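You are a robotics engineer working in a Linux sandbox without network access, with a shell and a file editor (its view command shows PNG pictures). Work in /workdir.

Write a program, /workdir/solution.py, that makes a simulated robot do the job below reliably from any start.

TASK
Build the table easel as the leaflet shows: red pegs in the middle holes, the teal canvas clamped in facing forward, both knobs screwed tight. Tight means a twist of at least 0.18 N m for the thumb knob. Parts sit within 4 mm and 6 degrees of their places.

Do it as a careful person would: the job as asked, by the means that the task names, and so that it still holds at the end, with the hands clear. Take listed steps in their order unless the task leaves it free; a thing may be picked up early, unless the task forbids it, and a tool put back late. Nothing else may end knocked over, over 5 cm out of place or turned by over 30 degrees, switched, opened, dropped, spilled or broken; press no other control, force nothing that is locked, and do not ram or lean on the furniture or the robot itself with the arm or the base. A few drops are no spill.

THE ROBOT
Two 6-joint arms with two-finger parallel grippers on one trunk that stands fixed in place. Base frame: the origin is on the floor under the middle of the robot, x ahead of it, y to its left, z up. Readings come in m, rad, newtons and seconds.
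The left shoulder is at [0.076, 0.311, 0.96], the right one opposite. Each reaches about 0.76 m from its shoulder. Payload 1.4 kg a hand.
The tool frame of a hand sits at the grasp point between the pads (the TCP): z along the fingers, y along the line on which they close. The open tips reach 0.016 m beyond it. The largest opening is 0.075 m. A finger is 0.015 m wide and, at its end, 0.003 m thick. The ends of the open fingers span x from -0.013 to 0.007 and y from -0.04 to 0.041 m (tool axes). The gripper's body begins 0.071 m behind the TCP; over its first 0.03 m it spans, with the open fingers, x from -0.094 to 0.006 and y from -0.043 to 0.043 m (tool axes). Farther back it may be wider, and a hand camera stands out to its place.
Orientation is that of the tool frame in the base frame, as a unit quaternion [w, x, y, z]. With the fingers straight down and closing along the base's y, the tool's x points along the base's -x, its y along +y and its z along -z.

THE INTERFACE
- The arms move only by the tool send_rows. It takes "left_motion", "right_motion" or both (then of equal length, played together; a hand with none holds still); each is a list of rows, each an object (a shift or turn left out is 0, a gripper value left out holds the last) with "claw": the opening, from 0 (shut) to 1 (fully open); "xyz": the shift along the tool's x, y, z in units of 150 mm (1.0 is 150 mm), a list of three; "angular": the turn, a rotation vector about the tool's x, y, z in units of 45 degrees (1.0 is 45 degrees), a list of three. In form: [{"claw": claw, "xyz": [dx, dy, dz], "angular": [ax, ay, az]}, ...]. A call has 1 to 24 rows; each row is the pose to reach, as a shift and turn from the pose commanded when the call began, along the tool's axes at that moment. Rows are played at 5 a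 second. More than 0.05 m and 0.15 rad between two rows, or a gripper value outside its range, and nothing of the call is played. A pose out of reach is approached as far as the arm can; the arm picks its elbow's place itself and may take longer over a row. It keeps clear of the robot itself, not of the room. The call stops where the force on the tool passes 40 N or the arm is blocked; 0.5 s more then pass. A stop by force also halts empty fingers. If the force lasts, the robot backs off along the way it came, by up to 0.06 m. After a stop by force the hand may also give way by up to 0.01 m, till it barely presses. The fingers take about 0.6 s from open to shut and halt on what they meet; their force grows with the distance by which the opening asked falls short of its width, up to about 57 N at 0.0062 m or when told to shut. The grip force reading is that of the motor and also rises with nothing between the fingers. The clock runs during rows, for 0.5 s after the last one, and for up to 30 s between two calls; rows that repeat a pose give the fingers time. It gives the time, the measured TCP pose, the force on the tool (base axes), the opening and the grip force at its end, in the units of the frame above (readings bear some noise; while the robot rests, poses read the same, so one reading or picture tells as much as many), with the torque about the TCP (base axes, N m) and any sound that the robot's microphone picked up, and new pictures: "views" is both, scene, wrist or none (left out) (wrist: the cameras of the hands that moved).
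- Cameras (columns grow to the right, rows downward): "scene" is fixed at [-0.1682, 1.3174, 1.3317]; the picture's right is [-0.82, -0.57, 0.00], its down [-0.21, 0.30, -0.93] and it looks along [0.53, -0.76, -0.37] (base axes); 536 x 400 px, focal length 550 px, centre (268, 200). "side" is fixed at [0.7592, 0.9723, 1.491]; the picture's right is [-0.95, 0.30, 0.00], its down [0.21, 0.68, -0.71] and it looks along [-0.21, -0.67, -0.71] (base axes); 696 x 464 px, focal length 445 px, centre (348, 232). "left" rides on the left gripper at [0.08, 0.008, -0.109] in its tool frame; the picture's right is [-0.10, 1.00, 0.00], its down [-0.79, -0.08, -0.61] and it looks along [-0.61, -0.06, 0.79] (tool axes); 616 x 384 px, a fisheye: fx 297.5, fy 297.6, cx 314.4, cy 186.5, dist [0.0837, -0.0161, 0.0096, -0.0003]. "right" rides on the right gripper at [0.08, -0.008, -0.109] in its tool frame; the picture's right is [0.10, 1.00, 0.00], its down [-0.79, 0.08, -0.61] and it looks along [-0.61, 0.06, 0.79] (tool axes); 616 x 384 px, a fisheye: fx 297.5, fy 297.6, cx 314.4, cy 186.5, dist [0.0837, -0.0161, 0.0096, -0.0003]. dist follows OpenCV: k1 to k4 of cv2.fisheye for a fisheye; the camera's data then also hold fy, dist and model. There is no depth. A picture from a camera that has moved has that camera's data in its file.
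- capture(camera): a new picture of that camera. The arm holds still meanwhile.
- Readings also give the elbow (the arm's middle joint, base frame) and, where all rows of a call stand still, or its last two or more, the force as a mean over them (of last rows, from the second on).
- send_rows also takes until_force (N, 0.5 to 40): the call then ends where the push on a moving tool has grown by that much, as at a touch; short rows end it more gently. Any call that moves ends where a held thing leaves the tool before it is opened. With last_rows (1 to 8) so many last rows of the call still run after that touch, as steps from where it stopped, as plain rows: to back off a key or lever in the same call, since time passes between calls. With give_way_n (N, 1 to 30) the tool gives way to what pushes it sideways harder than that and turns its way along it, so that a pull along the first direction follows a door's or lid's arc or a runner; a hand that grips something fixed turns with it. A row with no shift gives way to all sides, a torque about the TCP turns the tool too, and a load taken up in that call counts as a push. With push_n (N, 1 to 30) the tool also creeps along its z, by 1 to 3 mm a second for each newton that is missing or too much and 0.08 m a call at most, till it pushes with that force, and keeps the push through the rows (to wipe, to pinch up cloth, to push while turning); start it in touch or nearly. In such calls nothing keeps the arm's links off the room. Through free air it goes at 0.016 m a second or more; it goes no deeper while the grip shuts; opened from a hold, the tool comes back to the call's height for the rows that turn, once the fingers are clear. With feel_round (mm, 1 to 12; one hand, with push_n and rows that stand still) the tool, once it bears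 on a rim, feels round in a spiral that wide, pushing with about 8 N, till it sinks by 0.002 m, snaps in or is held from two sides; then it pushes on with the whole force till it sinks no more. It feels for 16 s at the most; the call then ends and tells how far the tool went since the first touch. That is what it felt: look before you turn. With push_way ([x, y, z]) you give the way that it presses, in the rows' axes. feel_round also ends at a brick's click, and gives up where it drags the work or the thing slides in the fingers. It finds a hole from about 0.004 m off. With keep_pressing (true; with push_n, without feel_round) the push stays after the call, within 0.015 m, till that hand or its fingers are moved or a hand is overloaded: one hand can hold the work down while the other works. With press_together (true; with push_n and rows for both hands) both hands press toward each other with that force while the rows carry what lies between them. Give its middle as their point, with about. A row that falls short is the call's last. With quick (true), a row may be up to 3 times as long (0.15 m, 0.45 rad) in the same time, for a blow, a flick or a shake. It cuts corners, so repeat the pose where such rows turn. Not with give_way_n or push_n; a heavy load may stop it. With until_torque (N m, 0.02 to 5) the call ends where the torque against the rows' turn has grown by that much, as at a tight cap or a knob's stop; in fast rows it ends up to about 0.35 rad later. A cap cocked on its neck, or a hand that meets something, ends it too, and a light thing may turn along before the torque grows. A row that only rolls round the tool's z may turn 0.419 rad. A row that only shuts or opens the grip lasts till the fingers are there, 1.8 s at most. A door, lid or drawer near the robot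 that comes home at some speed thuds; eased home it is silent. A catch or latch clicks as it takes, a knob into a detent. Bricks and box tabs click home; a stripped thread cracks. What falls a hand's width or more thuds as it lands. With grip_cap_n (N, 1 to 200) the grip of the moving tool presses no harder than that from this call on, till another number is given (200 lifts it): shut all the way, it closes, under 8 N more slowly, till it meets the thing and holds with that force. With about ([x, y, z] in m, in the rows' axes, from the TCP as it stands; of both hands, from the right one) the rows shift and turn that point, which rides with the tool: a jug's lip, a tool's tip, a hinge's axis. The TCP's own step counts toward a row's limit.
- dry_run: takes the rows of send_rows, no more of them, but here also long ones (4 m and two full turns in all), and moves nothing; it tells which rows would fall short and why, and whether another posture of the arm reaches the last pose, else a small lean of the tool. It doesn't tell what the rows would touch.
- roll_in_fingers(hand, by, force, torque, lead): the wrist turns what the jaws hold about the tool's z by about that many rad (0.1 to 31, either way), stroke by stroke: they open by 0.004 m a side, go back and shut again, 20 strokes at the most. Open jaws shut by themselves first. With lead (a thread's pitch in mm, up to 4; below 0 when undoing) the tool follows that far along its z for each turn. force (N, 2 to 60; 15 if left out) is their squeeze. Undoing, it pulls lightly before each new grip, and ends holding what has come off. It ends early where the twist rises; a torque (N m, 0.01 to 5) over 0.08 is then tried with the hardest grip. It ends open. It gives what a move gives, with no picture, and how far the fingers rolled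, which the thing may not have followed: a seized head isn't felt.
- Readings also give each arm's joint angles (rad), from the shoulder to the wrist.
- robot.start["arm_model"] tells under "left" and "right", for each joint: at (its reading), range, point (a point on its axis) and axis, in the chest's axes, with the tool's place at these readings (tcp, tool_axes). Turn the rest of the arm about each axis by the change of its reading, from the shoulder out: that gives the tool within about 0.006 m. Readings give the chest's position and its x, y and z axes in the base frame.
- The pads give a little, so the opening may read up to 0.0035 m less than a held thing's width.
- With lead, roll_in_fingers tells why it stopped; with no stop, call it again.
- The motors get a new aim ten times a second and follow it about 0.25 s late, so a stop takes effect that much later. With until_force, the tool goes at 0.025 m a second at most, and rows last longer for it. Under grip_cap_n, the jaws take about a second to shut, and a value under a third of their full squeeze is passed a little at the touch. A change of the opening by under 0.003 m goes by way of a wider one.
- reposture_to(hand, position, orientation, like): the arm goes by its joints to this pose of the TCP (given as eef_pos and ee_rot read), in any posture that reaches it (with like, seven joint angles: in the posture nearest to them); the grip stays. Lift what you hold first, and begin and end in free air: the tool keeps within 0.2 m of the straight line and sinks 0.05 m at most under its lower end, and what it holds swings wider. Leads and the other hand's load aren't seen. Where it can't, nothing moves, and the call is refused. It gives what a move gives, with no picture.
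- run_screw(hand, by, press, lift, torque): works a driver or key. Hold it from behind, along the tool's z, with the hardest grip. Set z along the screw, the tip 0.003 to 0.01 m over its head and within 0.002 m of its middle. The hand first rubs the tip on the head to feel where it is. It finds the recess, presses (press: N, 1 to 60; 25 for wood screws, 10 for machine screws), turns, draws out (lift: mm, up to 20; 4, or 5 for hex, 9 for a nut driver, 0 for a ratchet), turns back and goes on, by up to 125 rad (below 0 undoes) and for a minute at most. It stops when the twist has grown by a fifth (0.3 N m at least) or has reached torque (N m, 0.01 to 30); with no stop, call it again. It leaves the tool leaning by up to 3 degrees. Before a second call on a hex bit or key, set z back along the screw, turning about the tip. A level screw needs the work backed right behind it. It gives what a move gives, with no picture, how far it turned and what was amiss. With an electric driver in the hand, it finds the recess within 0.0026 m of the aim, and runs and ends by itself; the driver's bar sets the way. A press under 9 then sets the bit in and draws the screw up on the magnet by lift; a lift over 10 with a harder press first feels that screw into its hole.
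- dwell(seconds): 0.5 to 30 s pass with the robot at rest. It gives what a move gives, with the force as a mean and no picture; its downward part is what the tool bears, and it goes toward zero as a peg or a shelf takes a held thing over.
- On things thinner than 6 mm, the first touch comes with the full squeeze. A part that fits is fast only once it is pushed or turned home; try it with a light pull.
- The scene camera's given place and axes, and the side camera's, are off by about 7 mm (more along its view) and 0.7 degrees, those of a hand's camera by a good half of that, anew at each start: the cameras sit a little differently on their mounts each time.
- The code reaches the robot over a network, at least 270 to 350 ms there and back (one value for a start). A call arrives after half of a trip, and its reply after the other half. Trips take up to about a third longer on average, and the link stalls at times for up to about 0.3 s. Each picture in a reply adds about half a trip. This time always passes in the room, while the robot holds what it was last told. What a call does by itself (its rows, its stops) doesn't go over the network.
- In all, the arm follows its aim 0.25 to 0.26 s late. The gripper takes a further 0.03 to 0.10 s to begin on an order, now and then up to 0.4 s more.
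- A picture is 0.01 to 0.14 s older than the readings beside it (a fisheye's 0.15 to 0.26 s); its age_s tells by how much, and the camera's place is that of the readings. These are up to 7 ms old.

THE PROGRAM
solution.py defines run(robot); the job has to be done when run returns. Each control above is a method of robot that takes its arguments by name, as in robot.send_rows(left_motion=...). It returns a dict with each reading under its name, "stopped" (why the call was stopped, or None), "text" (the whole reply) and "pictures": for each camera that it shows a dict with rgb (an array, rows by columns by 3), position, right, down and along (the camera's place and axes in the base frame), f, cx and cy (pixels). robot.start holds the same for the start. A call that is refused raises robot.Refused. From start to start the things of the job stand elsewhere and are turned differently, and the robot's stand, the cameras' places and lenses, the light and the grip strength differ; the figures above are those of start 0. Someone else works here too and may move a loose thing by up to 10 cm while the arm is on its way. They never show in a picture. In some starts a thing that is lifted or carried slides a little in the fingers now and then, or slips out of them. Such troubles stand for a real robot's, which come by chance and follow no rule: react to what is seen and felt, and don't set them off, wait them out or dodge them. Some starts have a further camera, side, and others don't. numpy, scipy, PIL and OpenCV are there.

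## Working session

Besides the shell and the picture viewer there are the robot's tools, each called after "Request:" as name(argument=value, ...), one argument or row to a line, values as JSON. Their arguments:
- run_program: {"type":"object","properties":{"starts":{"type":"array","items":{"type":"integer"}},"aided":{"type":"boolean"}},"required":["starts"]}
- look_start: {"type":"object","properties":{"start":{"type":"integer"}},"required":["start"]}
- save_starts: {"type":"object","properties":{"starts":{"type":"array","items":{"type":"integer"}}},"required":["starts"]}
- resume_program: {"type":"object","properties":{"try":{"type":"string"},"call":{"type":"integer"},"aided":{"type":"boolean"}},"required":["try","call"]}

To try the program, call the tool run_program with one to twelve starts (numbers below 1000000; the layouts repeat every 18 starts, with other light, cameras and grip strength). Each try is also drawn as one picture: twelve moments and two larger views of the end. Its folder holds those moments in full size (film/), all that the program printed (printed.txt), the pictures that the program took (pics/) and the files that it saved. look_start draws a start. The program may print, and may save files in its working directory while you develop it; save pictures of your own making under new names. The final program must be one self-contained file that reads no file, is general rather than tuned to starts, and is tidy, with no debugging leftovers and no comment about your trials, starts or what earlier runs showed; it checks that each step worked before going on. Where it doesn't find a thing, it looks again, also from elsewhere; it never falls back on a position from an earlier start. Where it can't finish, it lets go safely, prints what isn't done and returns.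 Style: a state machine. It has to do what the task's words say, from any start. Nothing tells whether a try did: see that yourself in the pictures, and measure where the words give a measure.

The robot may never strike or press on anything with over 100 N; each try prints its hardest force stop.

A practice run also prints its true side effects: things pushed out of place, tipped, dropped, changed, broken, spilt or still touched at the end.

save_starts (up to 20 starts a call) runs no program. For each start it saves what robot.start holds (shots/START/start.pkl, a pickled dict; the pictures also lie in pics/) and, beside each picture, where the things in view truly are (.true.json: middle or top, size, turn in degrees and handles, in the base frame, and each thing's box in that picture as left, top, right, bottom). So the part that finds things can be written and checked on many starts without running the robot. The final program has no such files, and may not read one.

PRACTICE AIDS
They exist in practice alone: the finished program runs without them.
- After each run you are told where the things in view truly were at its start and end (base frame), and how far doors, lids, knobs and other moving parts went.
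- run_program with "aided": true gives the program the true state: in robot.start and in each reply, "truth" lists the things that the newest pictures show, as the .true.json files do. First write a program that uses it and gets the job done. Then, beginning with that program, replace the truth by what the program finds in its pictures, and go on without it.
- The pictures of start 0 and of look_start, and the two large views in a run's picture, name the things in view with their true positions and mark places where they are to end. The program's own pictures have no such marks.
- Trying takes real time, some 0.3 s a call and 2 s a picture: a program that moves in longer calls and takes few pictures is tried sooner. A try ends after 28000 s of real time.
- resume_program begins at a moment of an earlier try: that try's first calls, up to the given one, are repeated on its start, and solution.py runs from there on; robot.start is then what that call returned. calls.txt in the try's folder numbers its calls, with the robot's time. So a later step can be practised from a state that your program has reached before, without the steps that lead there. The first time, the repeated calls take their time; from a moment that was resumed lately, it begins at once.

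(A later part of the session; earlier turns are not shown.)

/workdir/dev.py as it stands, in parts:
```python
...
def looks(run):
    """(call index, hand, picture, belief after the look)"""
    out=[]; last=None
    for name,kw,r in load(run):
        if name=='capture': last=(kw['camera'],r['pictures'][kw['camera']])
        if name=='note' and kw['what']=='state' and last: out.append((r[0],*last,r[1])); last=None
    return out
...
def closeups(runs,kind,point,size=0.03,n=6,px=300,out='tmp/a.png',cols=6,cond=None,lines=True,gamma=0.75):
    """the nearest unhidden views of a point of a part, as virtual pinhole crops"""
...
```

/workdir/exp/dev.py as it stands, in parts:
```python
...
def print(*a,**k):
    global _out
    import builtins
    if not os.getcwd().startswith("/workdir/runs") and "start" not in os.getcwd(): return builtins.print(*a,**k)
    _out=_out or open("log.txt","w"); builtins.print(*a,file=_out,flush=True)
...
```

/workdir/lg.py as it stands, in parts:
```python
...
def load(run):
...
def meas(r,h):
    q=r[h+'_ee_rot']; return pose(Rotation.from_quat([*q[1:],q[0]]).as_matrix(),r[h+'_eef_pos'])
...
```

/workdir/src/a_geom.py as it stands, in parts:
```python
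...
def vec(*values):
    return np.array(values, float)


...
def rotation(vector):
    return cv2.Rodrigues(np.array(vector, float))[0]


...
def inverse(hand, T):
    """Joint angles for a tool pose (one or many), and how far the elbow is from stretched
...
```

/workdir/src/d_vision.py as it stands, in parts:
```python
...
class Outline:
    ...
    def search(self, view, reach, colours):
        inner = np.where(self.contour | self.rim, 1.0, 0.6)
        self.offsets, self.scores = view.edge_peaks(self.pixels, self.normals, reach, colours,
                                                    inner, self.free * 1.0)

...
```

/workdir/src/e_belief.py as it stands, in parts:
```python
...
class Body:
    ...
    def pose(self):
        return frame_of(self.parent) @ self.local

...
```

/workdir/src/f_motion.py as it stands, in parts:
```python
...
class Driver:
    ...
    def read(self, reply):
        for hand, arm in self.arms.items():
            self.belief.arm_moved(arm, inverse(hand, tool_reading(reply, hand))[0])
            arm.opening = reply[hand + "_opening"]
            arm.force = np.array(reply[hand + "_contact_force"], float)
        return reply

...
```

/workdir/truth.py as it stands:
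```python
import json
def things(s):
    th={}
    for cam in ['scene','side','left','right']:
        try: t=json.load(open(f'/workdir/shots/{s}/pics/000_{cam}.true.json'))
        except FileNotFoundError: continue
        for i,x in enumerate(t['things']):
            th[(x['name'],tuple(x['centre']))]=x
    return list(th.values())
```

```bash
cd /workdir && cat > q1.py <<'EOF'
import re,glob,collections
S=collections.defaultdict(list); A=collections.defaultdict(list)
for f in glob.glob('runs/01[48]_start*/log.txt'):
    kind=None; looks=[]
    for l in open(f):
        if l.startswith('fetch'): kind=l.split()[1][:3]
        if l.startswith(' hold'): kind='foo'
        if l.startswith('  look'):
            d=re.findall(r'(\w+) ([\d.]+)/(\d+)',l); looks.append(d)
            for k,q,n in d: A[k].append((float(q),int(n)))
        if 'grip miss' in l and kind:
            S[kind].append([max([(int(n),float(q)) for k,q,n in d if k==kind] or [(0,0)]) for d in looks[-2:]])
for k,v in S.items(): print(k,len(v),'lowest best-of-two:',sorted(v,key=lambda p:max(p[0][1],p[1][1]))[:6],'lowest first',sorted(p[0][1] for p in v)[:6])
import numpy as np
for k,v in A.items():
    v=np.array(v); m=v[:,1]>=15; print(k,len(v),m.sum(),'share<0.2 %.3f <0.3 %.3f <0.45 %.3f <0.62 %.3f'%tuple((v[m,0]<t).mean() for t in (0.2,0.3,0.45,0.62)))
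EOF
python3 q1.py
```

```text
upr 22 lowest best-of-two: [[(149, 0.84), (143, 0.84)], [(152, 0.95), (148, 0.98)], [(149, 0.99), (159, 0.98)], [(149, 1.0), (141, 1.0)], [(169, 0.99), (149, 1.0)], [(157, 1.0), (170, 1.0)]] lowest first [0.84, 0.95, 0.95, 0.96, 0.97, 0.98]
peg 4 lowest best-of-two: [[(21, 0.68), (16, 0.7)], [(95, 0.79), (81, 0.78)], [(63, 0.94), (62, 0.89)], [(35, 0.93), (35, 0.95)]] lowest first [0.68, 0.79, 0.93, 0.94]
foo 8 lowest best-of-two: [[(143, 0.78), (131, 0.72)], [(136, 0.79), (132, 0.77)], [(136, 0.8), (132, 0.79)], [(138, 0.81), (129, 0.76)], [(135, 0.81), (131, 0.79)], [(143, 0.82), (123, 0.75)]] lowest first [0.78, 0.79, 0.8, 0.81, 0.81, 0.82]
led 2 lowest best-of-two: [[(142, 0.93), (146, 0.92)], [(199, 0.97), (197, 0.94)]] lowest first [0.93, 0.97]
can 1 lowest best-of-two: [[(47, 0.82), (57, 0.77)]] lowest first [0.82]
cla 2 lowest best-of-two: [[(168, 0.31), (155, 0.35)], [(149, 1.0), (159, 0.97)]] lowest first [0.31, 1.0]
rai 7 lowest best-of-two: [[(80, 0.99), (71, 0.98)], [(86, 0.99), (72, 0.99)], [(104, 0.99), (120, 0.98)], [(69, 0.99), (58, 0.98)], [(104, 0.99), (119, 0.99)], [(75, 1.0), (90, 0.99)]] lowest first [0.99, 0.99, 0.99, 0.99, 0.99, 1.0]
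kno 5 lowest best-of-two: [[(45, 0.54), (47, 0.53)], [(49, 0.67), (49, 0.58)], [(47, 0.7), (45, 0.63)], [(48, 0.74), (46, 0.61)], [(46, 0.82), (43, 0.63)]] lowest first [0.54, 0.67, 0.7, 0.74, 0.82]
foo 575 549 share<0.2 0.000 <0.3 0.000 <0.45 0.000 <0.62 0.000
lea 625 592 share<0.2 0.007 <0.3 0.017 <0.45 0.027 <0.62 0.260
led 180 165 share<0.2 0.000 <0.3 0.000 <0.45 0.000 <0.62 0.006
upr 1362 1272 share<0.2 0.002 <0.3 0.003 <0.45 0.006 <0.62 0.031
can 492 407 share<0.2 0.000 <0.3 0.000 <0.45 0.044 <0.62 0.307
rai 343 332 share<0.2 0.000 <0.3 0.006 <0.45 0.006 <0.62 0.006
kno 190 170 share<0.2 0.041 <0.3 0.041 <0.45 0.047 <0.62 0.147
cla 345 323 share<0.2 0.000 <0.3 0.000 <0.45 0.025 <0.62 0.087
peg 137 85 share<0.2 0.000 <0.3 0.000 <0.45 0.000 <0.62 0.000
cup 97 74 share<0.2 0.027 <0.3 0.189 <0.45 0.338 <0.62 0.676
```

```bash
cd /workdir && export OMP_NUM_THREADS=1 OPENBLAS_NUM_THREADS=1 && cat > t.py <<'EOF'
exec(open("dev.py").read())
runs=['018_start26','018_start23','019_start9']
closeups(runs,'knob',vec(0,0,0.01),0.05,6,300,'tmp/a.png',6,lines=True,gamma=0.55)
closeups(runs,'knob',vec(0,0,0.01),0.05,6,300,'tmp/b.png',6,lines=False,gamma=0.55)
closeups(['019_start9','019_start16','019_start11'],'cup',vec(0,0,0.014),0.07,6,300,'tmp/c.png',6,lines=False)
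cv2.imwrite('tmp/a.png',np.vstack([cv2.imread('tmp/%s.png'%c) for c in 'abc']))
EOF
python3 t.py; grep -A400 "^span" runs/018_start26/log.txt | cut -c1-200 | head -48
```

```text
span [ 150.0  264.0]
  look l 223 lea 0.71/98 upr 0.54/17 rai 0.79/48 kno 0.90/28
  look r 226 foo 0.79/167 upr 0.93/128 upr 0.84/93 cla 0.99/50 rai 0.92/50 kno 0.71/20
  look l 228 lea 0.66/93 upr 0.68/32 rai 0.94/67 kno 0.91/28
  look r 229 foo 0.79/165 upr 0.91/129 upr 0.83/93 cla 0.96/49 rai 0.91/49 kno 0.75/18
lined [  -2.2   -0.6    5.3   -0.2    0.2   -0.3] bias [   3.4    2.7   -3.9    0.8    2.3   -0.2]
  look l 231 lea 0.66/94 upr 0.72/31 rai 0.92/63 kno 0.88/28
  look r 232 foo 0.80/165 upr 0.93/129 upr 0.86/92 cla 0.98/50 rai 0.91/49 kno 0.71/18
lined [   0.9    1.1    4.4    0.1    0.0    0.1] bias [   1.8    3.2   -5.8    0.4    2.9   -0.7]
 in [  -0.4    0.9    6.3   -0.0    0.3   -0.2]
 adv 3.3 [  -0.3    1.0    6.2   -0.0    0.3   -0.2]
 adv 3.2 [   0.1    0.9    5.9   -0.0    0.2   -0.2]
  look l 236 lea 0.65/90 upr 0.91/36 upr 0.08/6 rai 0.91/68 kno 0.85/28
  look r 237 foo 0.79/166 upr 0.91/125 upr 0.83/92 cla 0.97/51 rai 0.91/50 kno 0.62/16
seen [   0.2   -0.5    6.2   -0.1    0.3   -0.5] [([0.294, 0.124, 0.75], 40.0, 0), ([0.468, 0.268, 1.024], 20.0, 12)]
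  look l 238 lea 0.65/91 upr 0.91/35 upr 0.13/6 rai 0.92/69 kno 0.86/28
  look r 239 foo 0.80/165 upr 0.94/125 upr 0.85/92 cla 0.99/51 rai 0.92/49 kno 0.69/16
  depth 6.2 [  -0.2    0.3    0.0] [([0.468, 0.268, 1.024], 20.0, 12)] [([0.406, 0.285, 0.769], -160.0, 0)] [([0.419, 0.254, 1.003], 20.0, 12)]
stroke 0 114.00000000000001 44.81144869959804 twist -0.067 lag [   4.2   14.5  -15.0    6.1    6.9  -16.9] force [  -2.6   -2.3   -0.5]
  look l 243 upr 0.90/30 upr 0.83/69 rai 0.84/128 kno 0.85/41
  look r 244 foo 0.79/166 upr 0.95/125 upr 0.83/91 cla 0.97/53 rai 0.94/49 kno 0.81/27
  depth 5.4 [   0.1    0.2    0.0] [([0.467, 0.267, 1.024], -93.0, 13)] [([0.406, 0.285, 0.769], -160.0, 0)] [([0.418, 0.253, 1.003], 20.0, 13)]
  look l 246 lea 0.66/80 upr 0.87/35 upr 0.24/8 rai 0.93/83 kno 0.88/42
  opening 0.0267
stroke 1 126.0 45.0000000000573 twist -0.041 lag [   7.7   14.4  -19.7   16.0    5.0  -16.9] force [  -4.3   -1.7    0.4]
  look l 252 upr 0.93/34 upr 0.86/70 rai 0.74/117 kno 0.75/41
  look r 253 foo 0.79/166 upr 0.97/125 upr 0.84/91 cla 0.93/53 rai 0.93/47 kno 0.91/28
  depth 5.1 [   0.5    0.3    0.0] [([0.466, 0.267, 1.024], 143.0, 13)] [([0.406, 0.285, 0.769], -160.0, 0)] [([0.419, 0.253, 1.003], 20.0, 13)]
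  look l 255 lea 0.67/80 upr 0.83/35 upr 0.26/9 rai 0.93/84 kno 0.86/42
  opening 0.0268
stroke 2 126.0 45.0000000000573 twist -0.045 lag [  -0.9   14.3  -18.0   10.9   11.4   -6.3] force [  -1.9   -1.3    0.3]
  look l 261 upr 0.93/34 upr 0.89/70 rai 0.72/117 kno 0.81/41
  look r 262 foo 0.80/164 upr 0.96/124 upr 0.84/92 cla 0.99/52 rai 0.95/49 kno 0.90/28
  depth 4.7 [   0.5    0.3    0.0] [([0.466, 0.267, 1.023], 16.0, 13)] [([0.406, 0.285, 0.769], -160.0, 0)] [([0.419, 0.253, 1.003], 20.0, 13)]
  look l 264 lea 0.67/80 upr 0.87/35 upr 0.22/9 rai 0.96/83 kno 0.83/42
  opening 0.0269
stroke 3 126.0 45.0000000000573 twist -0.075 lag [   5.9   15.7  -22.9   16.1    1.6  -13.9] force [  -4.1   -1.2   -0.5]
  look l 270 upr 0.93/35 upr 0.88/70 rai 0.75/118 kno 0.78/41
  look r 271 foo 0.79/163 upr 0.94/124 upr 0.82/92 cla 0.97/54 rai 0.95/50 kno 0.91/28
  depth 4.4 [   0.5    0.3    0.0] [([0.466, 0.267, 1.023], -110.0, 13)] [([0.406, 0.285, 0.769], -160.0, 0)] [([0.419, 0.253, 1.003], 20.0, 13)]
  look l 273 lea 0.68/80 upr 0.85/37 upr 0.23/8 rai 0.96/88 kno 0.88/41
  opening 0.0264
stroke 4 126.0 45.0000000000573 twist -0.046 lag [   5.6   14.7  -22.2   17.5    3.7  -13.9] force [  -2.6   -1.5    0.0]
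  look l 279 upr 0.96/41 upr 0.88/70 rai 0.72/118 kno 0.76/41
  look r 280 foo 0.80/163 upr 0.96/125 upr 0.85/92 cla 0.97/54 rai 0.92/51 kno 0.89/27
  depth 3.9 [   0.5    0.3    0.0] [([0.466, 0.267, 1.023], 126.0, 13)] [([0.406, 0.285, 0.769], -160.0, 0)] [([0.419, 0.253, 1.003], 20.0, 13)]
  look l 282 lea 0.68/80 upr 0.79/38 upr 0.24/8 rai 0.96/91 kno 0.85/42
  opening 0.0264Traceback (most recent call last):
  File "/workdir/t.py", line 3, in <module>
    closeups(runs,'knob',vec(0,0,0.01),0.05,6,300,'tmp/a.png',6,lines=True,gamma=0.55)
    ~~~~~~~~^^^^^^^^^^^^^^^^^^^^^^^^^^^^^^^^^^^^^^^^^^^^^^^^^^^^^^^^^^^^^^^^^^^^^^^^^^
  File "<string>", line 62, in closeups
  File "/workdir/src/e_belief.py", line 83, in tool
    if key not in self.recent:
                  ^^^^^^^^^^^
AttributeError: 'Arm' object has no attribute 'recent'
```

View /workdir/tmp/a.png

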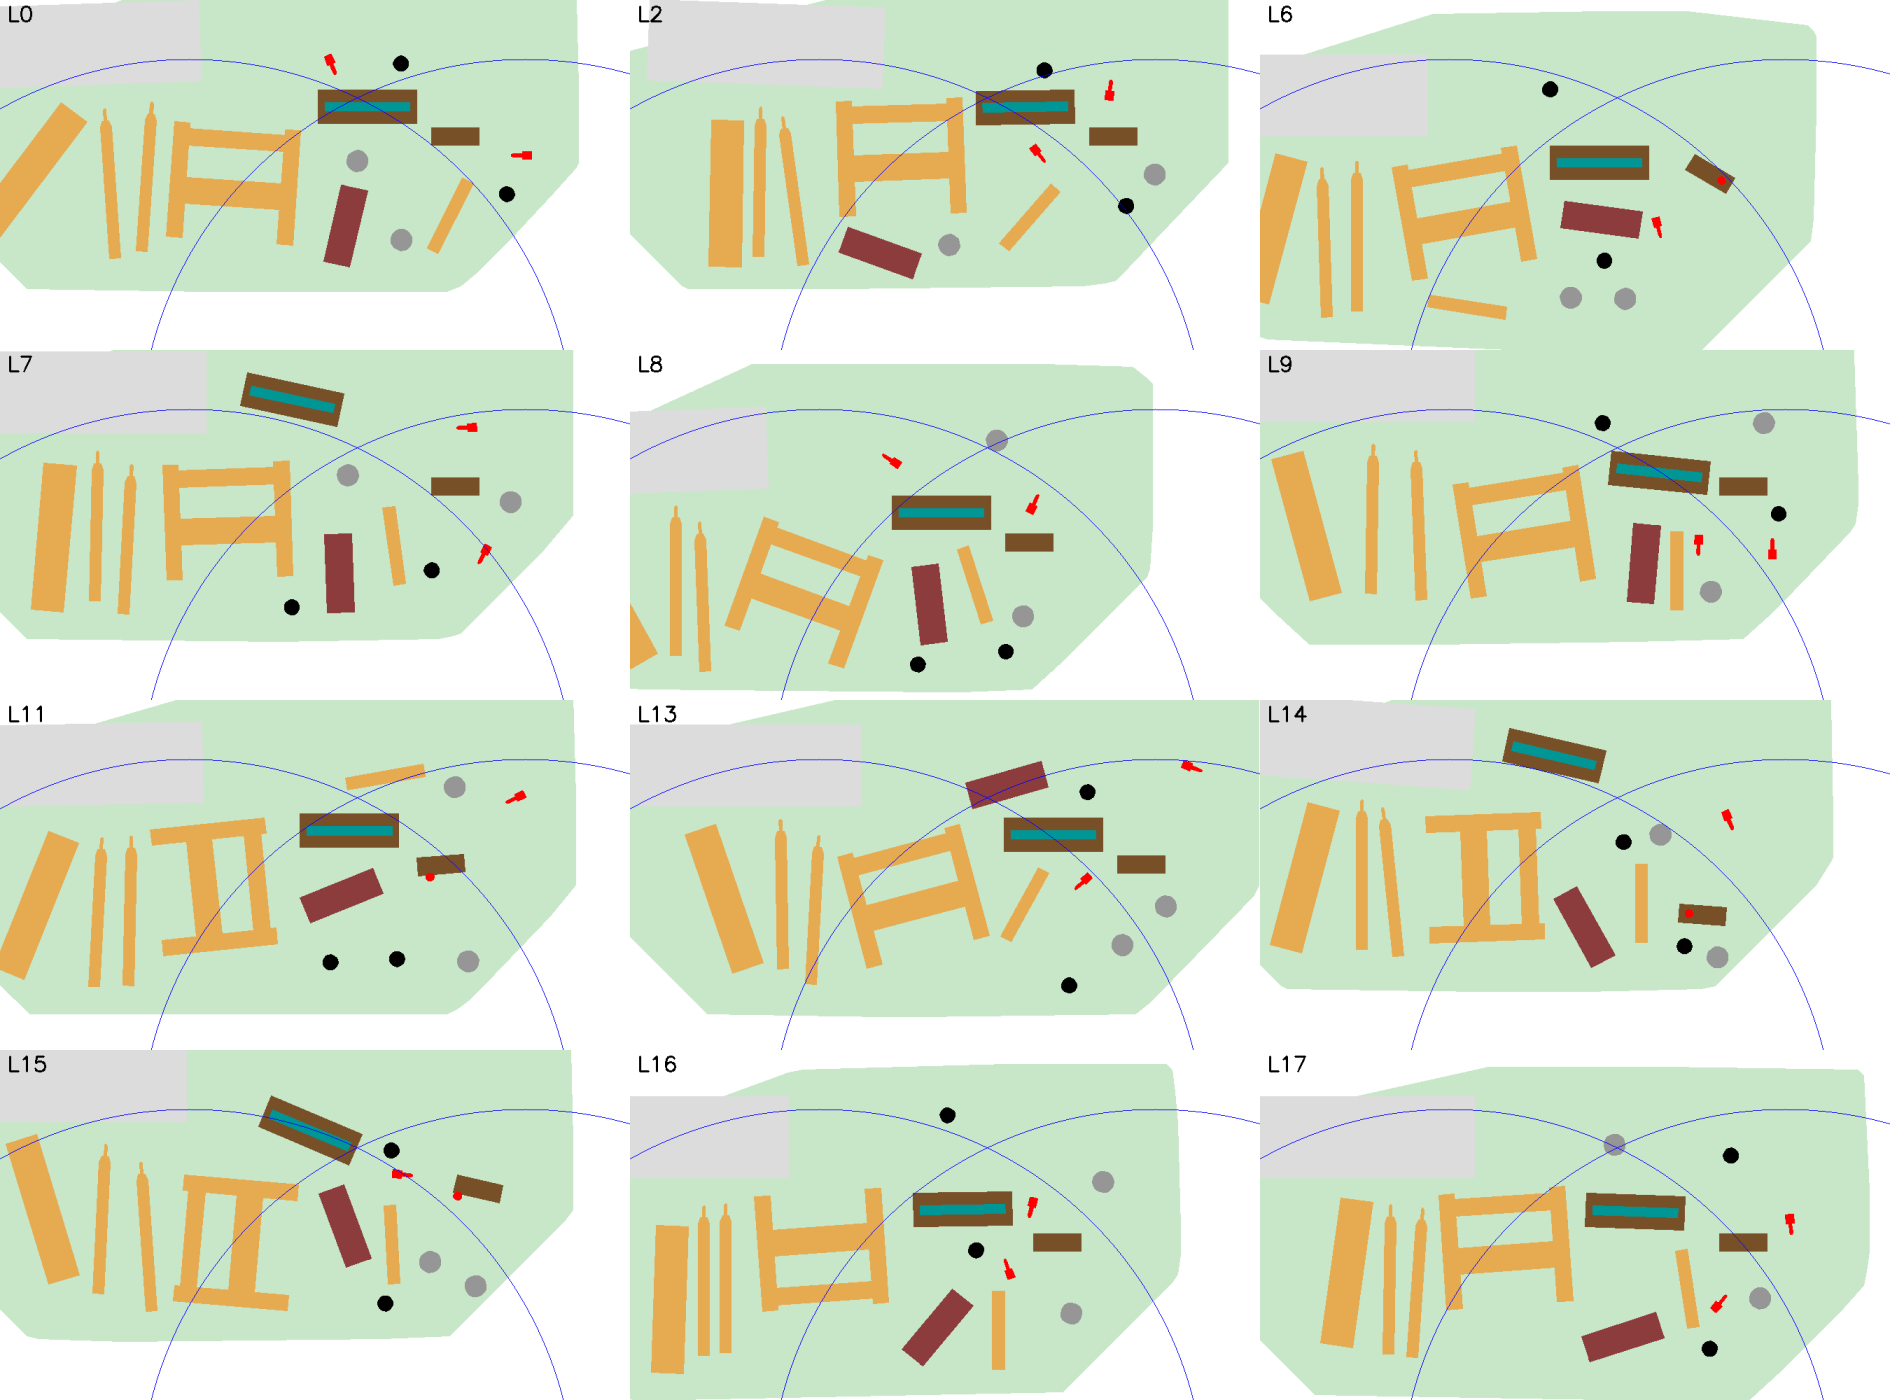

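```bash
cd /workdir && export OMP_NUM_THREADS=1 OPENBLAS_NUM_THREADS=1 && echo "Arm.recent={}" >> dev.py && rm tmp/a.png && python3 t.py; grep -B8 -A12 "^STOP" runs/018_start26/log.txt | cut -c1-250
```

```text
  look l 381 lea 0.69/80 upr 0.83/41 upr 0.20/8 rai 0.95/95 kno 0.87/32
  opening 0.0268
stroke 16 126.0 45.0000000000573 twist -0.032 lag [   5.9   15.3  -22.2   18.3    5.1  -10.9] force [  -2.8   -1.3   -0.3]
  look l 387 upr 0.93/45 upr 0.87/77 rai 0.75/114 kno 0.78/33
  look r 388 foo 0.80/160 upr 0.93/126 upr 0.85/90 cla 0.98/55 rai 0.90/55 kno 0.92/21
  depth -0.2 [   0.4    0.5   -0.0] [([0.466, 0.268, 1.019], 60.0, 13)] [([0.406, 0.285, 0.769], -160.0, 0)] [([0.419, 0.253, 1.003], 20.0, 13)]
  look l 390 lea 0.68/83 upr 0.80/40 upr 0.22/8 rai 0.93/95 kno 0.88/33
  opening 0.0269
STOP 17 the left arm was stopped: stopped in row 11 (left hand): the torque grew by the amount asked; the commanded pose is now the measured one
time_s: 838.8
left_eef_pos: [0.4644, 0.2688, 1.0323]
left_ee_rot: [0.356, 0.078, 0.929, 0.068]
left_contact_force: [1.2, -0.2, -1.2]
left_wrist_torque: [0.04, -0.07, -0.09]
left_opening: 0.0269
left_grasp_force: 60.1
left_joint angles: [0.157, 0.031, 0.0, 1.721, 0.667, 1.747, -0.079]
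left_elbow: [0.0878, 0.2946, 1.2236]
right_eef_pos: [0.4358, 0.1606, 0.9378]
right_ee_rot: [0.73, -0.682, 0.046, 0.001]
right_contact_force: [-0.2, -0.4, 0.2]
```

View /workdir/tmp/a.png

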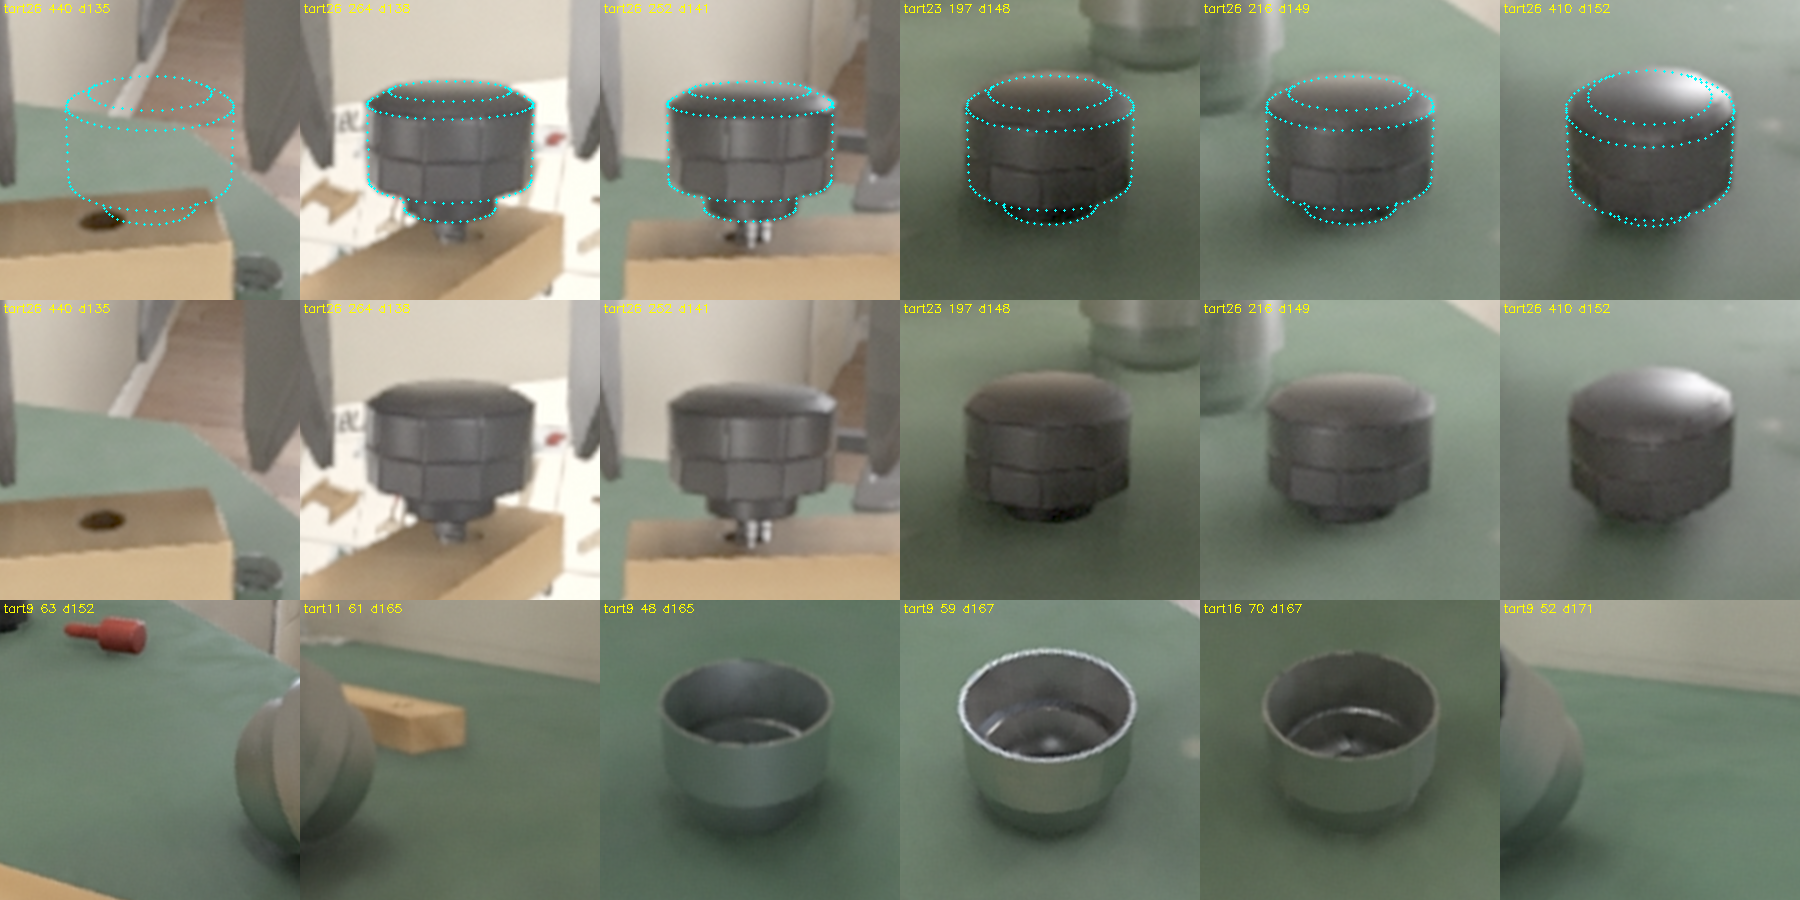

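```bash
cd /workdir && for s in 23 25 28; do echo "=== $s"; grep -A26 "^span" runs/018_start$s/log.txt | grep -v "^ *File\|^    " | cut -c1-220 | head -24; done; echo "=== 26"; tail -42 runs/018_start26/log.txt | grep -v "^ *File\|^    "| cut -c1-220
```

```text
=== 23
span [ 282.0  390.0]
  look l 205 lea 0.79/131 upr 0.68/36 upr 0.87/57 rai 0.86/114 kno 0.91/29
  look r 208 foo 0.78/119 lea 0.76/45 upr 0.95/123 upr 0.99/52 rai 0.98/73 kno 0.65/28
  look l 210 lea 0.79/117 led 0.97/134 upr 0.78/48 upr 0.84/50 rai 0.89/121 kno 0.88/30
  look r 211 foo 0.78/116 lea 0.79/46 upr 0.95/124 upr 0.98/49 rai 0.99/72 kno 0.68/27
lined [   0.1    1.6    6.9   -0.3    0.3    0.1] bias [   1.0   -1.7    4.0   -5.6    0.1   -0.8]
 in [  -0.0    0.8    6.2    0.2    0.3   -0.2]
 adv 3.2 [  -1.1    1.5    5.6    0.0    0.1   -0.1]
 adv 2.6 [  -1.4    1.5    5.4   -0.1   -0.0   -0.3]
  look l 215 lea 0.81/110 led 0.98/141 upr 0.95/52 upr 0.84/46 rai 0.91/115 kno 0.86/30
  look r 216 foo 0.78/121 lea 0.78/46 upr 0.97/119 upr 0.98/51 rai 0.97/71 kno 0.66/17
seen [  -0.9    1.0    6.2   -0.2   -0.4   -0.5] [([0.487, 0.21, 1.025], 85.0, 12), ([0.351, -0.165, 0.75], -51.0, 0)]
  look l 217 lea 0.83/108 led 0.98/141 upr 0.93/54 upr 0.83/47 rai 0.92/115 kno 0.85/29
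  look r 218 foo 0.77/117 lea 0.78/46 upr 0.97/120 upr 0.98/49 rai 0.97/71 kno 0.69/17
  depth 6.1 [  -0.9   -0.7    0.0] [([0.487, 0.21, 1.025], 85.0, 12)] [([0.504, 0.148, 0.769], -39.0, 0)] [([0.524, 0.176, 1.003], 142.0, 12)]
stroke 0 108.0 47.27700576360555 twist -0.052 lag [   8.0   11.5  -13.3    9.4    0.1   -9.2] force [  -3.7   -2.4   -1.3]
  look l 222 lea 0.91/21 upr 0.98/52 upr 0.80/51 rai 0.87/56 kno 0.85/42
  look r 223 foo 0.78/116 lea 0.77/46 upr 0.97/121 upr 0.97/48 rai 0.95/71 kno 0.70/27
  depth 6.0 [  -0.4    0.4    0.0] [([0.488, 0.21, 1.024], -23.0, 13)] [([0.504, 0.148, 0.769], -39.0, 0)] [([0.525, 0.176, 1.003], 141.0, 13)]
  look l 228 lea 0.81/119 upr 0.97/11 upr 0.83/38 rai 0.92/124 kno 0.79/42
  look l 230 lea 0.81/140 upr 0.95/36 upr 0.83/64 rai 0.96/129 kno 0.88/40
  opening 0.0267
stroke 1 126.0 52.000000000044764 twist -0.034 lag [   4.7   19.8  -26.4   26.2    4.8  -15.4] force [  -2.6   -2.1   -0.1]
  look l 236 upr 0.97/44 upr 0.82/54 rai 0.86/73 kno 0.73/40
=== 25
span [ 276.0  390.0]
  look l 199 lea 0.72/127 upr 0.72/32 upr 0.85/54 rai 0.90/121 kno 0.91/29
  look r 202 foo 0.86/84 led 0.94/40 upr 0.96/136 rai 0.92/50 kno 0.73/28
  look l 204 lea 0.73/128 led 0.96/139 upr 0.89/41 upr 0.87/65 rai 0.89/121 kno 0.83/29
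  look r 205 foo 0.88/82 led 0.92/38 upr 0.95/136 rai 0.89/49 kno 0.67/18
lined [   1.0    0.1    1.9    0.6   -0.4    0.0] bias [   0.2   -4.6   -2.4   -0.3   -1.9    1.6]
  look l 207 lea 0.73/128 led 0.95/138 upr 0.80/41 upr 0.86/61 rai 0.88/118 kno 0.86/29
  look r 208 foo 0.87/81 led 0.93/38 upr 0.96/137 rai 0.85/48 kno 0.71/28
lined [  -0.7   -1.0    6.1   -0.1   -0.0   -0.1] bias [   0.4   -5.4   -0.5   -1.4   -0.3    2.0]
 in [   0.6   -0.1    8.6   -0.3    0.1    0.0]
 adv 5.6 [  -0.0   -0.0    5.6   -0.1    0.3    0.0]
 adv 0.8 [  -1.1    0.4    5.9   -0.4   -0.1   -0.0]
 adv 2.9 [  -0.2    0.5    6.0   -0.3   -0.1    0.0]
  look l 213 lea 0.74/114 led 0.96/144 upr 0.94/41 upr 0.85/63 rai 0.87/114 kno 0.82/29
  look r 214 foo 0.86/80 led 0.94/39 upr 0.99/134 rai 0.94/49 kno 0.63/15
seen [  -0.5   -0.4    6.1   -0.4   -0.6   -0.2] [([0.396, 0.117, 0.75], -61.0, 0), ([0.509, 0.257, 1.025], 159.0, 12)]
  look l 215 lea 0.73/109 led 0.97/144 upr 0.98/40 upr 0.84/61 rai 0.89/117 kno 0.82/29
  look r 216 foo 0.87/81 led 0.94/40 upr 0.99/134 rai 0.93/49 kno 0.62/14
  depth 6.0 [   0.3   -0.6    0.0] [([0.509, 0.257, 1.025], 159.0, 12)] [([0.535, 0.201, 0.769], -29.0, 0)] [([0.551, 0.23, 1.003], 152.0, 13)]
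stroke 0 114.00000000000003 47.47712998560611 twist -0.046 lag [   8.9    8.5   -9.9   -2.7   -6.1  -12.2] force [  -3.1   -2.7   -2.8]
  look l 220 lea 0.54/41 upr 0.86/34 upr 0.92/63 rai 0.93/55 kno 0.80/41
  look r 221 foo 0.83/81 led 0.95/42 upr 0.98/137 rai 0.88/50 kno 0.83/26
  depth 6.1 [  -0.8    0.2    0.0] [([0.507, 0.259, 1.024], 46.0, 13)] [([0.535, 0.201, 0.769], -29.0, 0)] [([0.55, 0.231, 1.003], 151.0, 13)]
  look l 226 lea 0.80/101 upr 0.60/14 rai 0.89/94 kno 0.82/48
=== 28
span [ 168.0  240.0]
  look l 288 lea 0.67/75 upr 0.65/12 rai 0.80/53 kno 0.83/29
  look r 291 foo 0.89/155 upr 0.85/132 upr 0.87/105 can 0.93/7 cla 0.79/105 rai 0.81/96 kno 0.63/22
  look l 293 lea 0.65/70 upr 0.75/18 rai 0.86/54 kno 0.63/30
  look r 294 foo 0.89/154 upr 0.84/129 upr 0.87/104 can 0.91/7 cla 0.76/105 rai 0.79/97 kno 0.54/24
lined [  -4.1   -6.2    2.9   -0.6    0.0   -1.1] bias [   3.6    9.7  -23.5   16.0   10.5    4.3]
  look l 296 lea 0.59/70 upr 0.83/14 rai 0.90/54 kno 0.66/29
  look r 297 foo 0.89/153 upr 0.85/130 upr 0.87/104 can 0.89/6 cla 0.77/105 rai 0.77/96 kno 0.58/21
lined [  -2.9   -3.8    3.3   -0.0    0.1   -0.7] bias [   5.5   11.8  -30.6   19.6   12.7    4.6]
  look l 299 lea 0.59/70 upr 0.58/10 rai 0.86/55 kno 0.71/29
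  look r 300 foo 0.88/153 upr 0.84/131 upr 0.87/104 can 0.90/6 cla 0.77/105 rai 0.78/95 kno 0.63/22
lined [  -3.3   -2.2    5.1    0.1    0.3   -0.7] bias [   6.2   12.6  -31.7   19.3   15.6    5.8]
 in [  -0.6   -0.8    9.7   -0.3   -0.4    0.1]
 adv 6.7 [  -0.4    1.3    6.1    0.2    0.2    0.1]
 adv 1.3 [  -1.2    1.2    5.8   -0.0   -0.2   -0.2]
 adv 2.8 [  -0.1    0.8    5.6    0.3   -0.1   -0.2]
  look l 305 lea 0.64/70 upr 0.98/11 rai 0.82/52 kno 0.65/30
  look r 306 foo 0.89/152 upr 0.85/127 upr 0.87/105 can 0.90/6 cla 0.77/105 rai 0.79/96 kno 0.53/21
seen [  -0.1    0.4    6.2   -0.1    0.0    0.1] [([0.694, 0.031, 0.75], -59.0, 0), ([0.572, 0.266, 1.024], 46.0, 13)]
  look l 307 lea 0.62/69 upr 0.96/10 upr 0.34/4 rai 0.86/50 kno 0.60/30
  look r 308 foo 0.88/151 upr 0.85/127 upr 0.87/105 can 0.89/6 cla 0.77/105 rai 0.78/96 kno 0.56/21
  depth 6.2 [   0.1   -0.4    0.0] [([0.572, 0.266, 1.024], 46.0, 13)] [([0.511, 0.283, 0.769], -159.0, 0)] [([0.525, 0.251, 1.003], -159.0, 13)]
stroke 0 71.99999999999997 45.02217827242118 twist -0.095 lag [   7.3   18.5  -31.6   25.9    7.0  -12.5] force [  -0.1   -0.6    0.9]
  look l 312 lea 0.96/38 upr 0.99/53 upr 0.83/50 can 0.94/27 rai 0.97/137 kno 0.75/39
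=== 26
seen [   4.0   -2.7   21.4   -0.8   -1.2    0.5] [([0.39, 0.233, 1.04], 158.0, 12), ([0.487, 0.272, 1.037], -1.0, 12)]
  look l 435 foo 0.94/21 lea 0.74/76 upr 0.76/51 upr 0.66/37 can 0.97/51 rai 0.67/20 kno 0.79/21
  look r 436 lea 0.44/57 upr 0.71/50 upr 0.81/63 rai 0.82/62 kno 0.55/11
  depth 21.3 [  -4.7    1.4    0.0] [([0.39, 0.233, 1.04], 158.0, 12), ([0.487, 0.272, 1.037], -1.0, 12)] [([0.42, 0.287, 0.769], -161.0, 0)] [([0.44, 0.258, 1.023], 19.0, 12)]
stroke 0 108.0 35.30781258731006 twist -0.014 lag [  10.5   18.1    0.8   37.9   22.3  -14.4] force [  -2.7   -2.0    0.8]
  look l 440 upr 0.79/46 upr 0.80/51 rai 0.88/121 kno 0.05/46 kno 0.04/10
  look r 441 lea 0.42/57 upr 0.83/49 upr 0.80/63 rai 0.83/63 kno 0.00/18
  depth 22.3 [   0.0    0.0    0.0] [([0.487, 0.273, 1.038], -1.0, 12)] [([0.42, 0.287, 0.769], -161.0, 0)] [([0.439, 0.258, 1.023], 19.0, 12)]
  look l 443 foo 0.92/26 lea 0.74/92 upr 0.84/71 upr 0.73/55 can 0.87/12 can 0.94/44 rai 0.86/24 kno 0.05/41
  opening 0.0
stroke 1 114.00000000000001 35.00000000008181 twist -0.020 lag [   4.3   11.3    1.2   18.9    3.2   -3.2] force [  -1.9   -1.1   -0.5]
  look l 449 upr 0.87/53 upr 0.83/54 rai 0.92/113 kno 0.05/37 kno 0.13/7
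  look r 450 lea 0.44/58 upr 0.85/48 upr 0.82/65 rai 0.81/65 kno 0.00/14
  depth 22.3 [  -0.0    0.1    0.0] [([0.484, 0.275, 1.039], 3.0, 11)] [([0.42, 0.287, 0.769], -161.0, 0)] [([0.438, 0.258, 1.024], 22.0, 11)]
  look l 456 lea 0.72/123 upr 0.83/50 upr 0.47/30 can 1.00/33 rai 0.67/26 kno 0.05/34 kno 0.11/10
  look l 458 lea 0.71/113 upr 0.83/70 upr 0.72/57 can 0.97/37 rai 0.75/18 kno 0.10/37
  opening 0.0
stroke 2 119.99999999999999 45.0000000000573 twist -0.003 lag [   0.4   33.1  -56.3   45.3    2.6   -3.2] force [  -1.8   -1.3   -0.3]
  look l 464 upr 0.74/44 upr 0.66/64 rai 0.89/132 kno 0.10/40 kno 0.09/8
  look r 465 
Traceback (most recent call last):
KeyError: <<run_path>.Body object at 0x7f61d37e2120>

FAILED KeyError(<<run_path>.Body object at 0x7f61d37e2120>)
```

```bash
cd /workdir && for s in 23 25 28; do echo "=== $s"; grep -A400 "^span" runs/018_start$s/log.txt | grep -E "depth|stroke|opening" | cut -c1-200 | head -24; done; echo "=== 26"; grep -A60 "^STOP" runs/018_start26/log.txt | grep -v "^left_\|^right_" | cut -c1-250 | head -60
```

```text
=== 23
  depth 6.1 [  -0.9   -0.7    0.0] [([0.487, 0.21, 1.025], 85.0, 12)] [([0.504, 0.148, 0.769], -39.0, 0)] [([0.524, 0.176, 1.003], 142.0, 12)]
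stroke 0 108.0 47.27700576360555 twist -0.052 lag [   8.0   11.5  -13.3    9.4    0.1   -9.2] force [  -3.7   -2.4   -1.3]
  depth 6.0 [  -0.4    0.4    0.0] [([0.488, 0.21, 1.024], -23.0, 13)] [([0.504, 0.148, 0.769], -39.0, 0)] [([0.525, 0.176, 1.003], 141.0, 13)]
  opening 0.0267
stroke 1 126.0 52.000000000044764 twist -0.034 lag [   4.7   19.8  -26.4   26.2    4.8  -15.4] force [  -2.6   -2.1   -0.1]
=== 25
  depth 6.0 [   0.3   -0.6    0.0] [([0.509, 0.257, 1.025], 159.0, 12)] [([0.535, 0.201, 0.769], -29.0, 0)] [([0.551, 0.23, 1.003], 152.0, 13)]
stroke 0 114.00000000000003 47.47712998560611 twist -0.046 lag [   8.9    8.5   -9.9   -2.7   -6.1  -12.2] force [  -3.1   -2.7   -2.8]
  depth 6.1 [  -0.8    0.2    0.0] [([0.507, 0.259, 1.024], 46.0, 13)] [([0.535, 0.201, 0.769], -29.0, 0)] [([0.55, 0.231, 1.003], 151.0, 13)]
  opening 0.0264
stroke 1 120.00000000000001 45.0000000000573 twist -0.053 lag [   3.4    9.9    2.2   -1.4   10.6  -10.3] force [  -2.7   -0.9   -0.2]
=== 28
  depth 6.2 [   0.1   -0.4    0.0] [([0.572, 0.266, 1.024], 46.0, 13)] [([0.511, 0.283, 0.769], -159.0, 0)] [([0.525, 0.251, 1.003], -159.0, 13)]
stroke 0 71.99999999999997 45.02217827242118 twist -0.095 lag [   7.3   18.5  -31.6   25.9    7.0  -12.5] force [  -0.1   -0.6    0.9]
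  depth 5.2 [  -0.1   -0.2    0.0] [([0.571, 0.265, 1.024], -24.0, 13)] [([0.511, 0.283, 0.769], -159.0, 0)] [([0.524, 0.251, 1.003], -159.0, 13)]
  opening 0.0269
stroke 1 107.99999999999997 52.000000000044764 twist -0.053 lag [   4.6   25.5  -44.9   21.4  -14.6   -5.5] force [   2.3    0.1    1.5]
=== 26
STOP 17 the left arm was stopped: stopped in row 11 (left hand): the torque grew by the amount asked; the commanded pose is now the measured one
time_s: 838.8
left joints allow a turn about the tool's z of: [1.92, -2.094]
chest position: [0.0, -0.0001, 0.9602]
chest axes: [[1.0, 0.0, 0.0], [0.0, 1.0, 0.0], [0.0, 0.0, 1.0]]
stopped in row 11 (left hand): the torque grew by the amount asked; the commanded pose is now the measured one
  look l 397 lea 0.64/95 upr 0.98/45 upr 0.21/10 can 0.87/7 rai 0.96/88 kno 0.82/34
  look r 398 foo 0.80/160 upr 0.93/126 upr 0.83/90 cla 0.97/55 rai 0.88/55 kno 0.87/14
  depth -0.2 [   0.4    0.5   -0.0] [([0.466, 0.268, 1.019], 0.0, 13)] [([0.406, 0.285, 0.769], -160.0, 0)] [([0.419, 0.254, 1.003], 19.0, 13)]
  look l 400 lea 0.68/81 upr 0.84/42 upr 0.21/8 rai 0.92/91 kno 0.89/32
  opening 0.0266
== knob4 403
fetch knob 48 215 (np.float64(1.3341995738884291), 'left', 7)
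  look l 408 foo 0.91/52 can 0.94/47 can 0.50/34 cla 0.69/150 kno 0.54/45
  look l 410 foo 0.66/63 can 0.93/44 can 0.37/33 cla 0.73/122 kno 0.53/47
  grip miss [  -0.1   -0.8   -0.4    0.0   -0.1    0.0] opening 0.0269
  look l 414 foo 0.92/50 can 0.94/46 can 0.49/33 cla 0.70/153 kno 0.67/31
  in hand change [   0.4   -0.0    0.9   -0.0    0.3    0.0]
CK at_knob4 call 414
opening 0.0269
span [ 162.0  270.0]
  look l 417 foo 0.98/24 lea 0.73/71 upr 0.77/34 upr 0.71/15 can 0.95/55 rai 0.23/37 kno 0.80/29
  look r 420 lea 0.46/54 upr 0.87/40 upr 0.80/54 rai 0.78/67 kno 0.56/17
  look l 422 foo 0.99/21 lea 0.72/77 upr 0.78/44 upr 0.70/34 can 0.97/54 rai 0.76/19 kno 0.79/21
  look r 423 lea 0.44/55 upr 0.72/50 upr 0.76/63 rai 0.83/64 kno 0.55/12
lined [  -0.4   -2.8   12.7   -1.3   -1.1   -0.2] bias [   5.6    7.9    4.4    2.9   -2.2    0.2]
  look l 425 foo 0.97/21 lea 0.70/76 upr 0.79/47 upr 0.62/37 can 0.97/53 rai 0.81/17 kno 0.76/20
  look r 426 lea 0.45/56 upr 0.71/50 upr 0.78/64 rai 0.81/63 kno 0.54/11
lined [   1.4   -2.0   12.2   -1.3   -1.2    0.0] bias [   7.6   13.3    6.3    5.8   -3.9    0.6]
  look l 428 foo 0.94/21 lea 0.73/76 upr 0.79/48 upr 0.64/37 can 0.96/53 rai 0.76/18 kno 0.78/20
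  look r 429 lea 0.44/56 upr 0.72/50 upr 0.74/63 rai 0.80/63 kno 0.49/11
lined [   2.6   -2.2   11.8   -1.1   -1.0    0.3] bias [   8.3   15.1    9.9    6.8   -5.1    0.7]
 in [   3.9   -1.4   20.8   -2.3   -1.8    0.5]
 adv 17.8 [   4.1   -1.9   21.5   -0.7   -0.8    0.4]
 adv 18.5 [   4.5   -1.4   21.6   -0.8   -0.9    0.4]
  look l 433 foo 0.98/21 lea 0.75/76 upr 0.81/49 upr 0.69/37 can 0.96/51 rai 0.66/20 kno 0.82/20
  look r 434 lea 0.45/57 upr 0.68/51 upr 0.80/64 rai 0.79/63 kno 0.48/11
seen [   4.0   -2.7   21.4   -0.8   -1.2    0.5] [([0.39, 0.233, 1.04], 158.0, 12), ([0.487, 0.272, 1.037], -1.0, 12)]
  look l 435 foo 0.94/21 lea 0.74/76 upr 0.76/51 upr 0.66/37 can 0.97/51 rai 0.67/20 kno 0.79/21
  look r 436 lea 0.44/57 upr 0.71/50 upr 0.81/63 rai 0.82/62 kno 0.55/11
  depth 21.3 [  -4.7    1.4    0.0] [([0.39, 0.233, 1.04], 158.0, 12), ([0.487, 0.272, 1.037], -1.0, 12)] [([0.42, 0.287, 0.769], -161.0, 0)] [([0.44, 0.258, 1.023], 19.0, 12)]
stroke 0 108.0 35.30781258731006 twist -0.014 lag [  10.5   18.1    0.8   37.9   22.3  -14.4] force [  -2.7   -2.0    0.8]
  look l 440 upr 0.79/46 upr 0.80/51 rai 0.88/121 kno 0.05/46 kno 0.04/10
  look r 441 lea 0.42/57 upr 0.83/49 upr 0.80/63 rai 0.83/63 kno 0.00/18
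  depth 22.3 [   0.0    0.0    0.0] [([0.487, 0.273, 1.038], -1.0, 12)] [([0.42, 0.287, 0.769], -161.0, 0)] [([0.439, 0.258, 1.023], 19.0, 12)]
```

```bash
cd /workdir && export OMP_NUM_THREADS=1 OPENBLAS_NUM_THREADS=1 && cat > t.py <<'EOF'
exec(open("dev.py").read())
np.set_printoptions(precision=1,suppress=True,linewidth=200)
for run in sorted(glob.glob('runs/01[489]_start*')):
    L=load(run[5:]); prev=L[0][2]; n=0
    for name,kw,r in L[1:]:
        if name=='note': continue
        n+=1
        if name=='send_rows' and isinstance(r,dict):
            if r['stopped'] and 'torque' not in r['stopped']:
                h=[k for k in kw if 'motion' in k][0][:-7]; rows=kw[h+'_motion']; T0=meas(prev,h); T1=meas(r,h); k=int(re.search(r'row (\d+)',r['stopped']).group(1))-1
                C=T0@pose(rotation(np.array(rows[k]['angular'])*np.pi/4),np.array(rows[k]['xyz'])*0.15)
                print(run[5:],n,r['stopped'][:110],len(rows)); print('    q0',np.degrees(inverse(h,T0)[0]),'q',np.degrees(inverse(h,T1)[0]),'cmd',np.degrees(inverse(h,C)[0]),T1[:3,3]*1e3,r[h+'_contact_force'],'dt %.1f'%(r['time_s']-prev['time_s']), 'other',meas(r,'left' if h=='right' else 'right')[:3,3]*1e3)
            prev=r
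EOF
python3 t.py; grep -h -B1 "^released" runs/014*/log.txt runs/018*/log.txt | grep released | cut -c1-60 | head -50
```

```text
018_start19 35 stopped in row 24 (left hand): the arm was blocked; the commanded pose is now the measured one 24
    q0 [14.2 63.  56.5 81.9  1.1 -7.7] q [-29.6  30.5 125.3 -47.7  35.1  -0.8] cmd [-29.7  31.1 122.1 -49.3  35.4   0.6] [538.  139.2 881.7] [-0.6, 0.8, -3.2] dt 7.6 other [ 236.  -575.4 1096.3]
018_start28 185 stopped in row 2 (right hand): the force on the tool passed its limit at 40 N (the readings are from after the 7
    q0 [12.8 82.8 28.3 23.5 11.   7.9] q [12.9 82.9 28.8 22.8 11.1  7.9] cmd [12.5 81.5 29.3 22.5 10.3  7.4] [ 708.2 -124.6  759.1] [0.6, 0.2, 1.4] dt 1.1 other [ 237.6  573.1 1097.3]
018_start30 46 stopped in row 6 (left hand): the held thing left the tool; the commanded pose is now the measured one 6
    q0 [ 5.7 53.2 84.4 58.   0.  -0.4] q [ 5.6 48.9 83.  63.8  0.  -0.4] cmd [ 5.7 47.6 82.4 64.7 -0.  -0.5] [392.5 333.2 795.4] [0.0, 0.5, 0.0] dt 2.5 other [ 236.6 -573.9 1096.7]
019_start17 80 stopped in row 16 (right hand): the force on the tool passed its limit at 40 N (the readings are from after th 19
    q0 [ -0.9  66.2  64.6   7.   24.8 -48.5] q [ -1.6  61.3  77.2   4.3  24.9 -48. ] cmd [ -1.   61.2  80.3   5.9  23.  -47.7] [ 625.6 -216.6  757.2] [0.4, 0.2, -0.6] dt 4.1 other [ 235.   572.2 1096. ]
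019_start32 31 stopped in row 12 (left hand): the arm was blocked (hand on something outside); the commanded pose is now the  12
    q0 [-26.8  67.3  63.2 -23.1  12.2 -85.1] q [-26.8  67.4  65.  -29.7  13.1 -86.2] cmd [-27.   70.8  62.8 -20.5  10.8 -84.4] [725.6  54.2 888.4] [-1.7, 0.9, 0.4] dt 3.8 other [ 237.5 -576.2 1097.2]
released [  -0.0   -0.4   -3.6    0.4    0.1   -0.3] [([0.51
released [  -0.2   -0.1   -3.3    0.4    0.0   -0.3] [([0.51
released [  -0.3   -1.0   -0.6    0.5    0.0   -0.0] [([0.49
released [  -0.1   -0.3    0.2    0.1    1.5   -0.0] [([0.49
released [   0.0    0.7   -1.4    4.3   -0.2   -0.2] [([0.53
released [  -2.2    2.3   -2.6    1.1   -0.1    0.9] [([0.53
released [  -0.4    0.9    0.1   -1.3   -0.0   -0.4] [([0.53
released [  -2.0    1.0    0.8    1.4   -0.0   -0.4] [([0.53
released [  -0.6    1.3    0.0    0.3    0.7    0.6] [([0.57
released [   0.4    0.6    0.1    0.4    0.2   -0.1] [([0.57
released [   0.1   -0.3    0.4    0.5    0.0    0.2] [([0.51
released [  -0.1    0.5   -0.2    0.7   -0.0    0.4] [([0.35
released [  -0.1    0.1   -0.0    0.6    0.0   -0.6] [([0.36
released [  -0.3   -0.0   -0.1    0.6   -0.0    1.0] [([0.51
released [  -0.7   -0.7    0.6    0.4    0.1    0.3] [([0.51
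released [  -0.1   -0.0   -0.5    0.6   -0.0   -0.3] [([0.52
released [   1.0    0.5    0.6    0.3    0.2   -0.3] [([0.55
released [   1.2    1.8   -0.2    0.3   -0.2   -0.2] [([0.55
released [   0.9    0.6   -0.4   -0.4    0.1   -0.3] [([0.55
released [  -0.0    0.7   -0.1    0.6   -0.0    0.1] [([0.44
released [   0.2    0.0    0.1    0.4   -0.1   -0.4] [([0.44
released [   0.5   -1.7   -0.2   -0.2    0.3    0.1] [([0.42
released [  -0.4    1.6   -0.2    0.6    0.6    0.7] [([0.54
released [  -0.3    0.2    0.7    0.5    0.1   -0.4] [([0.54
released [  -0.3   -1.1   -0.4    0.9   -0.0   -0.3] [([0.52
released [  -0.3    0.2    0.2    0.4    0.0   -0.3] [([0.5,
```

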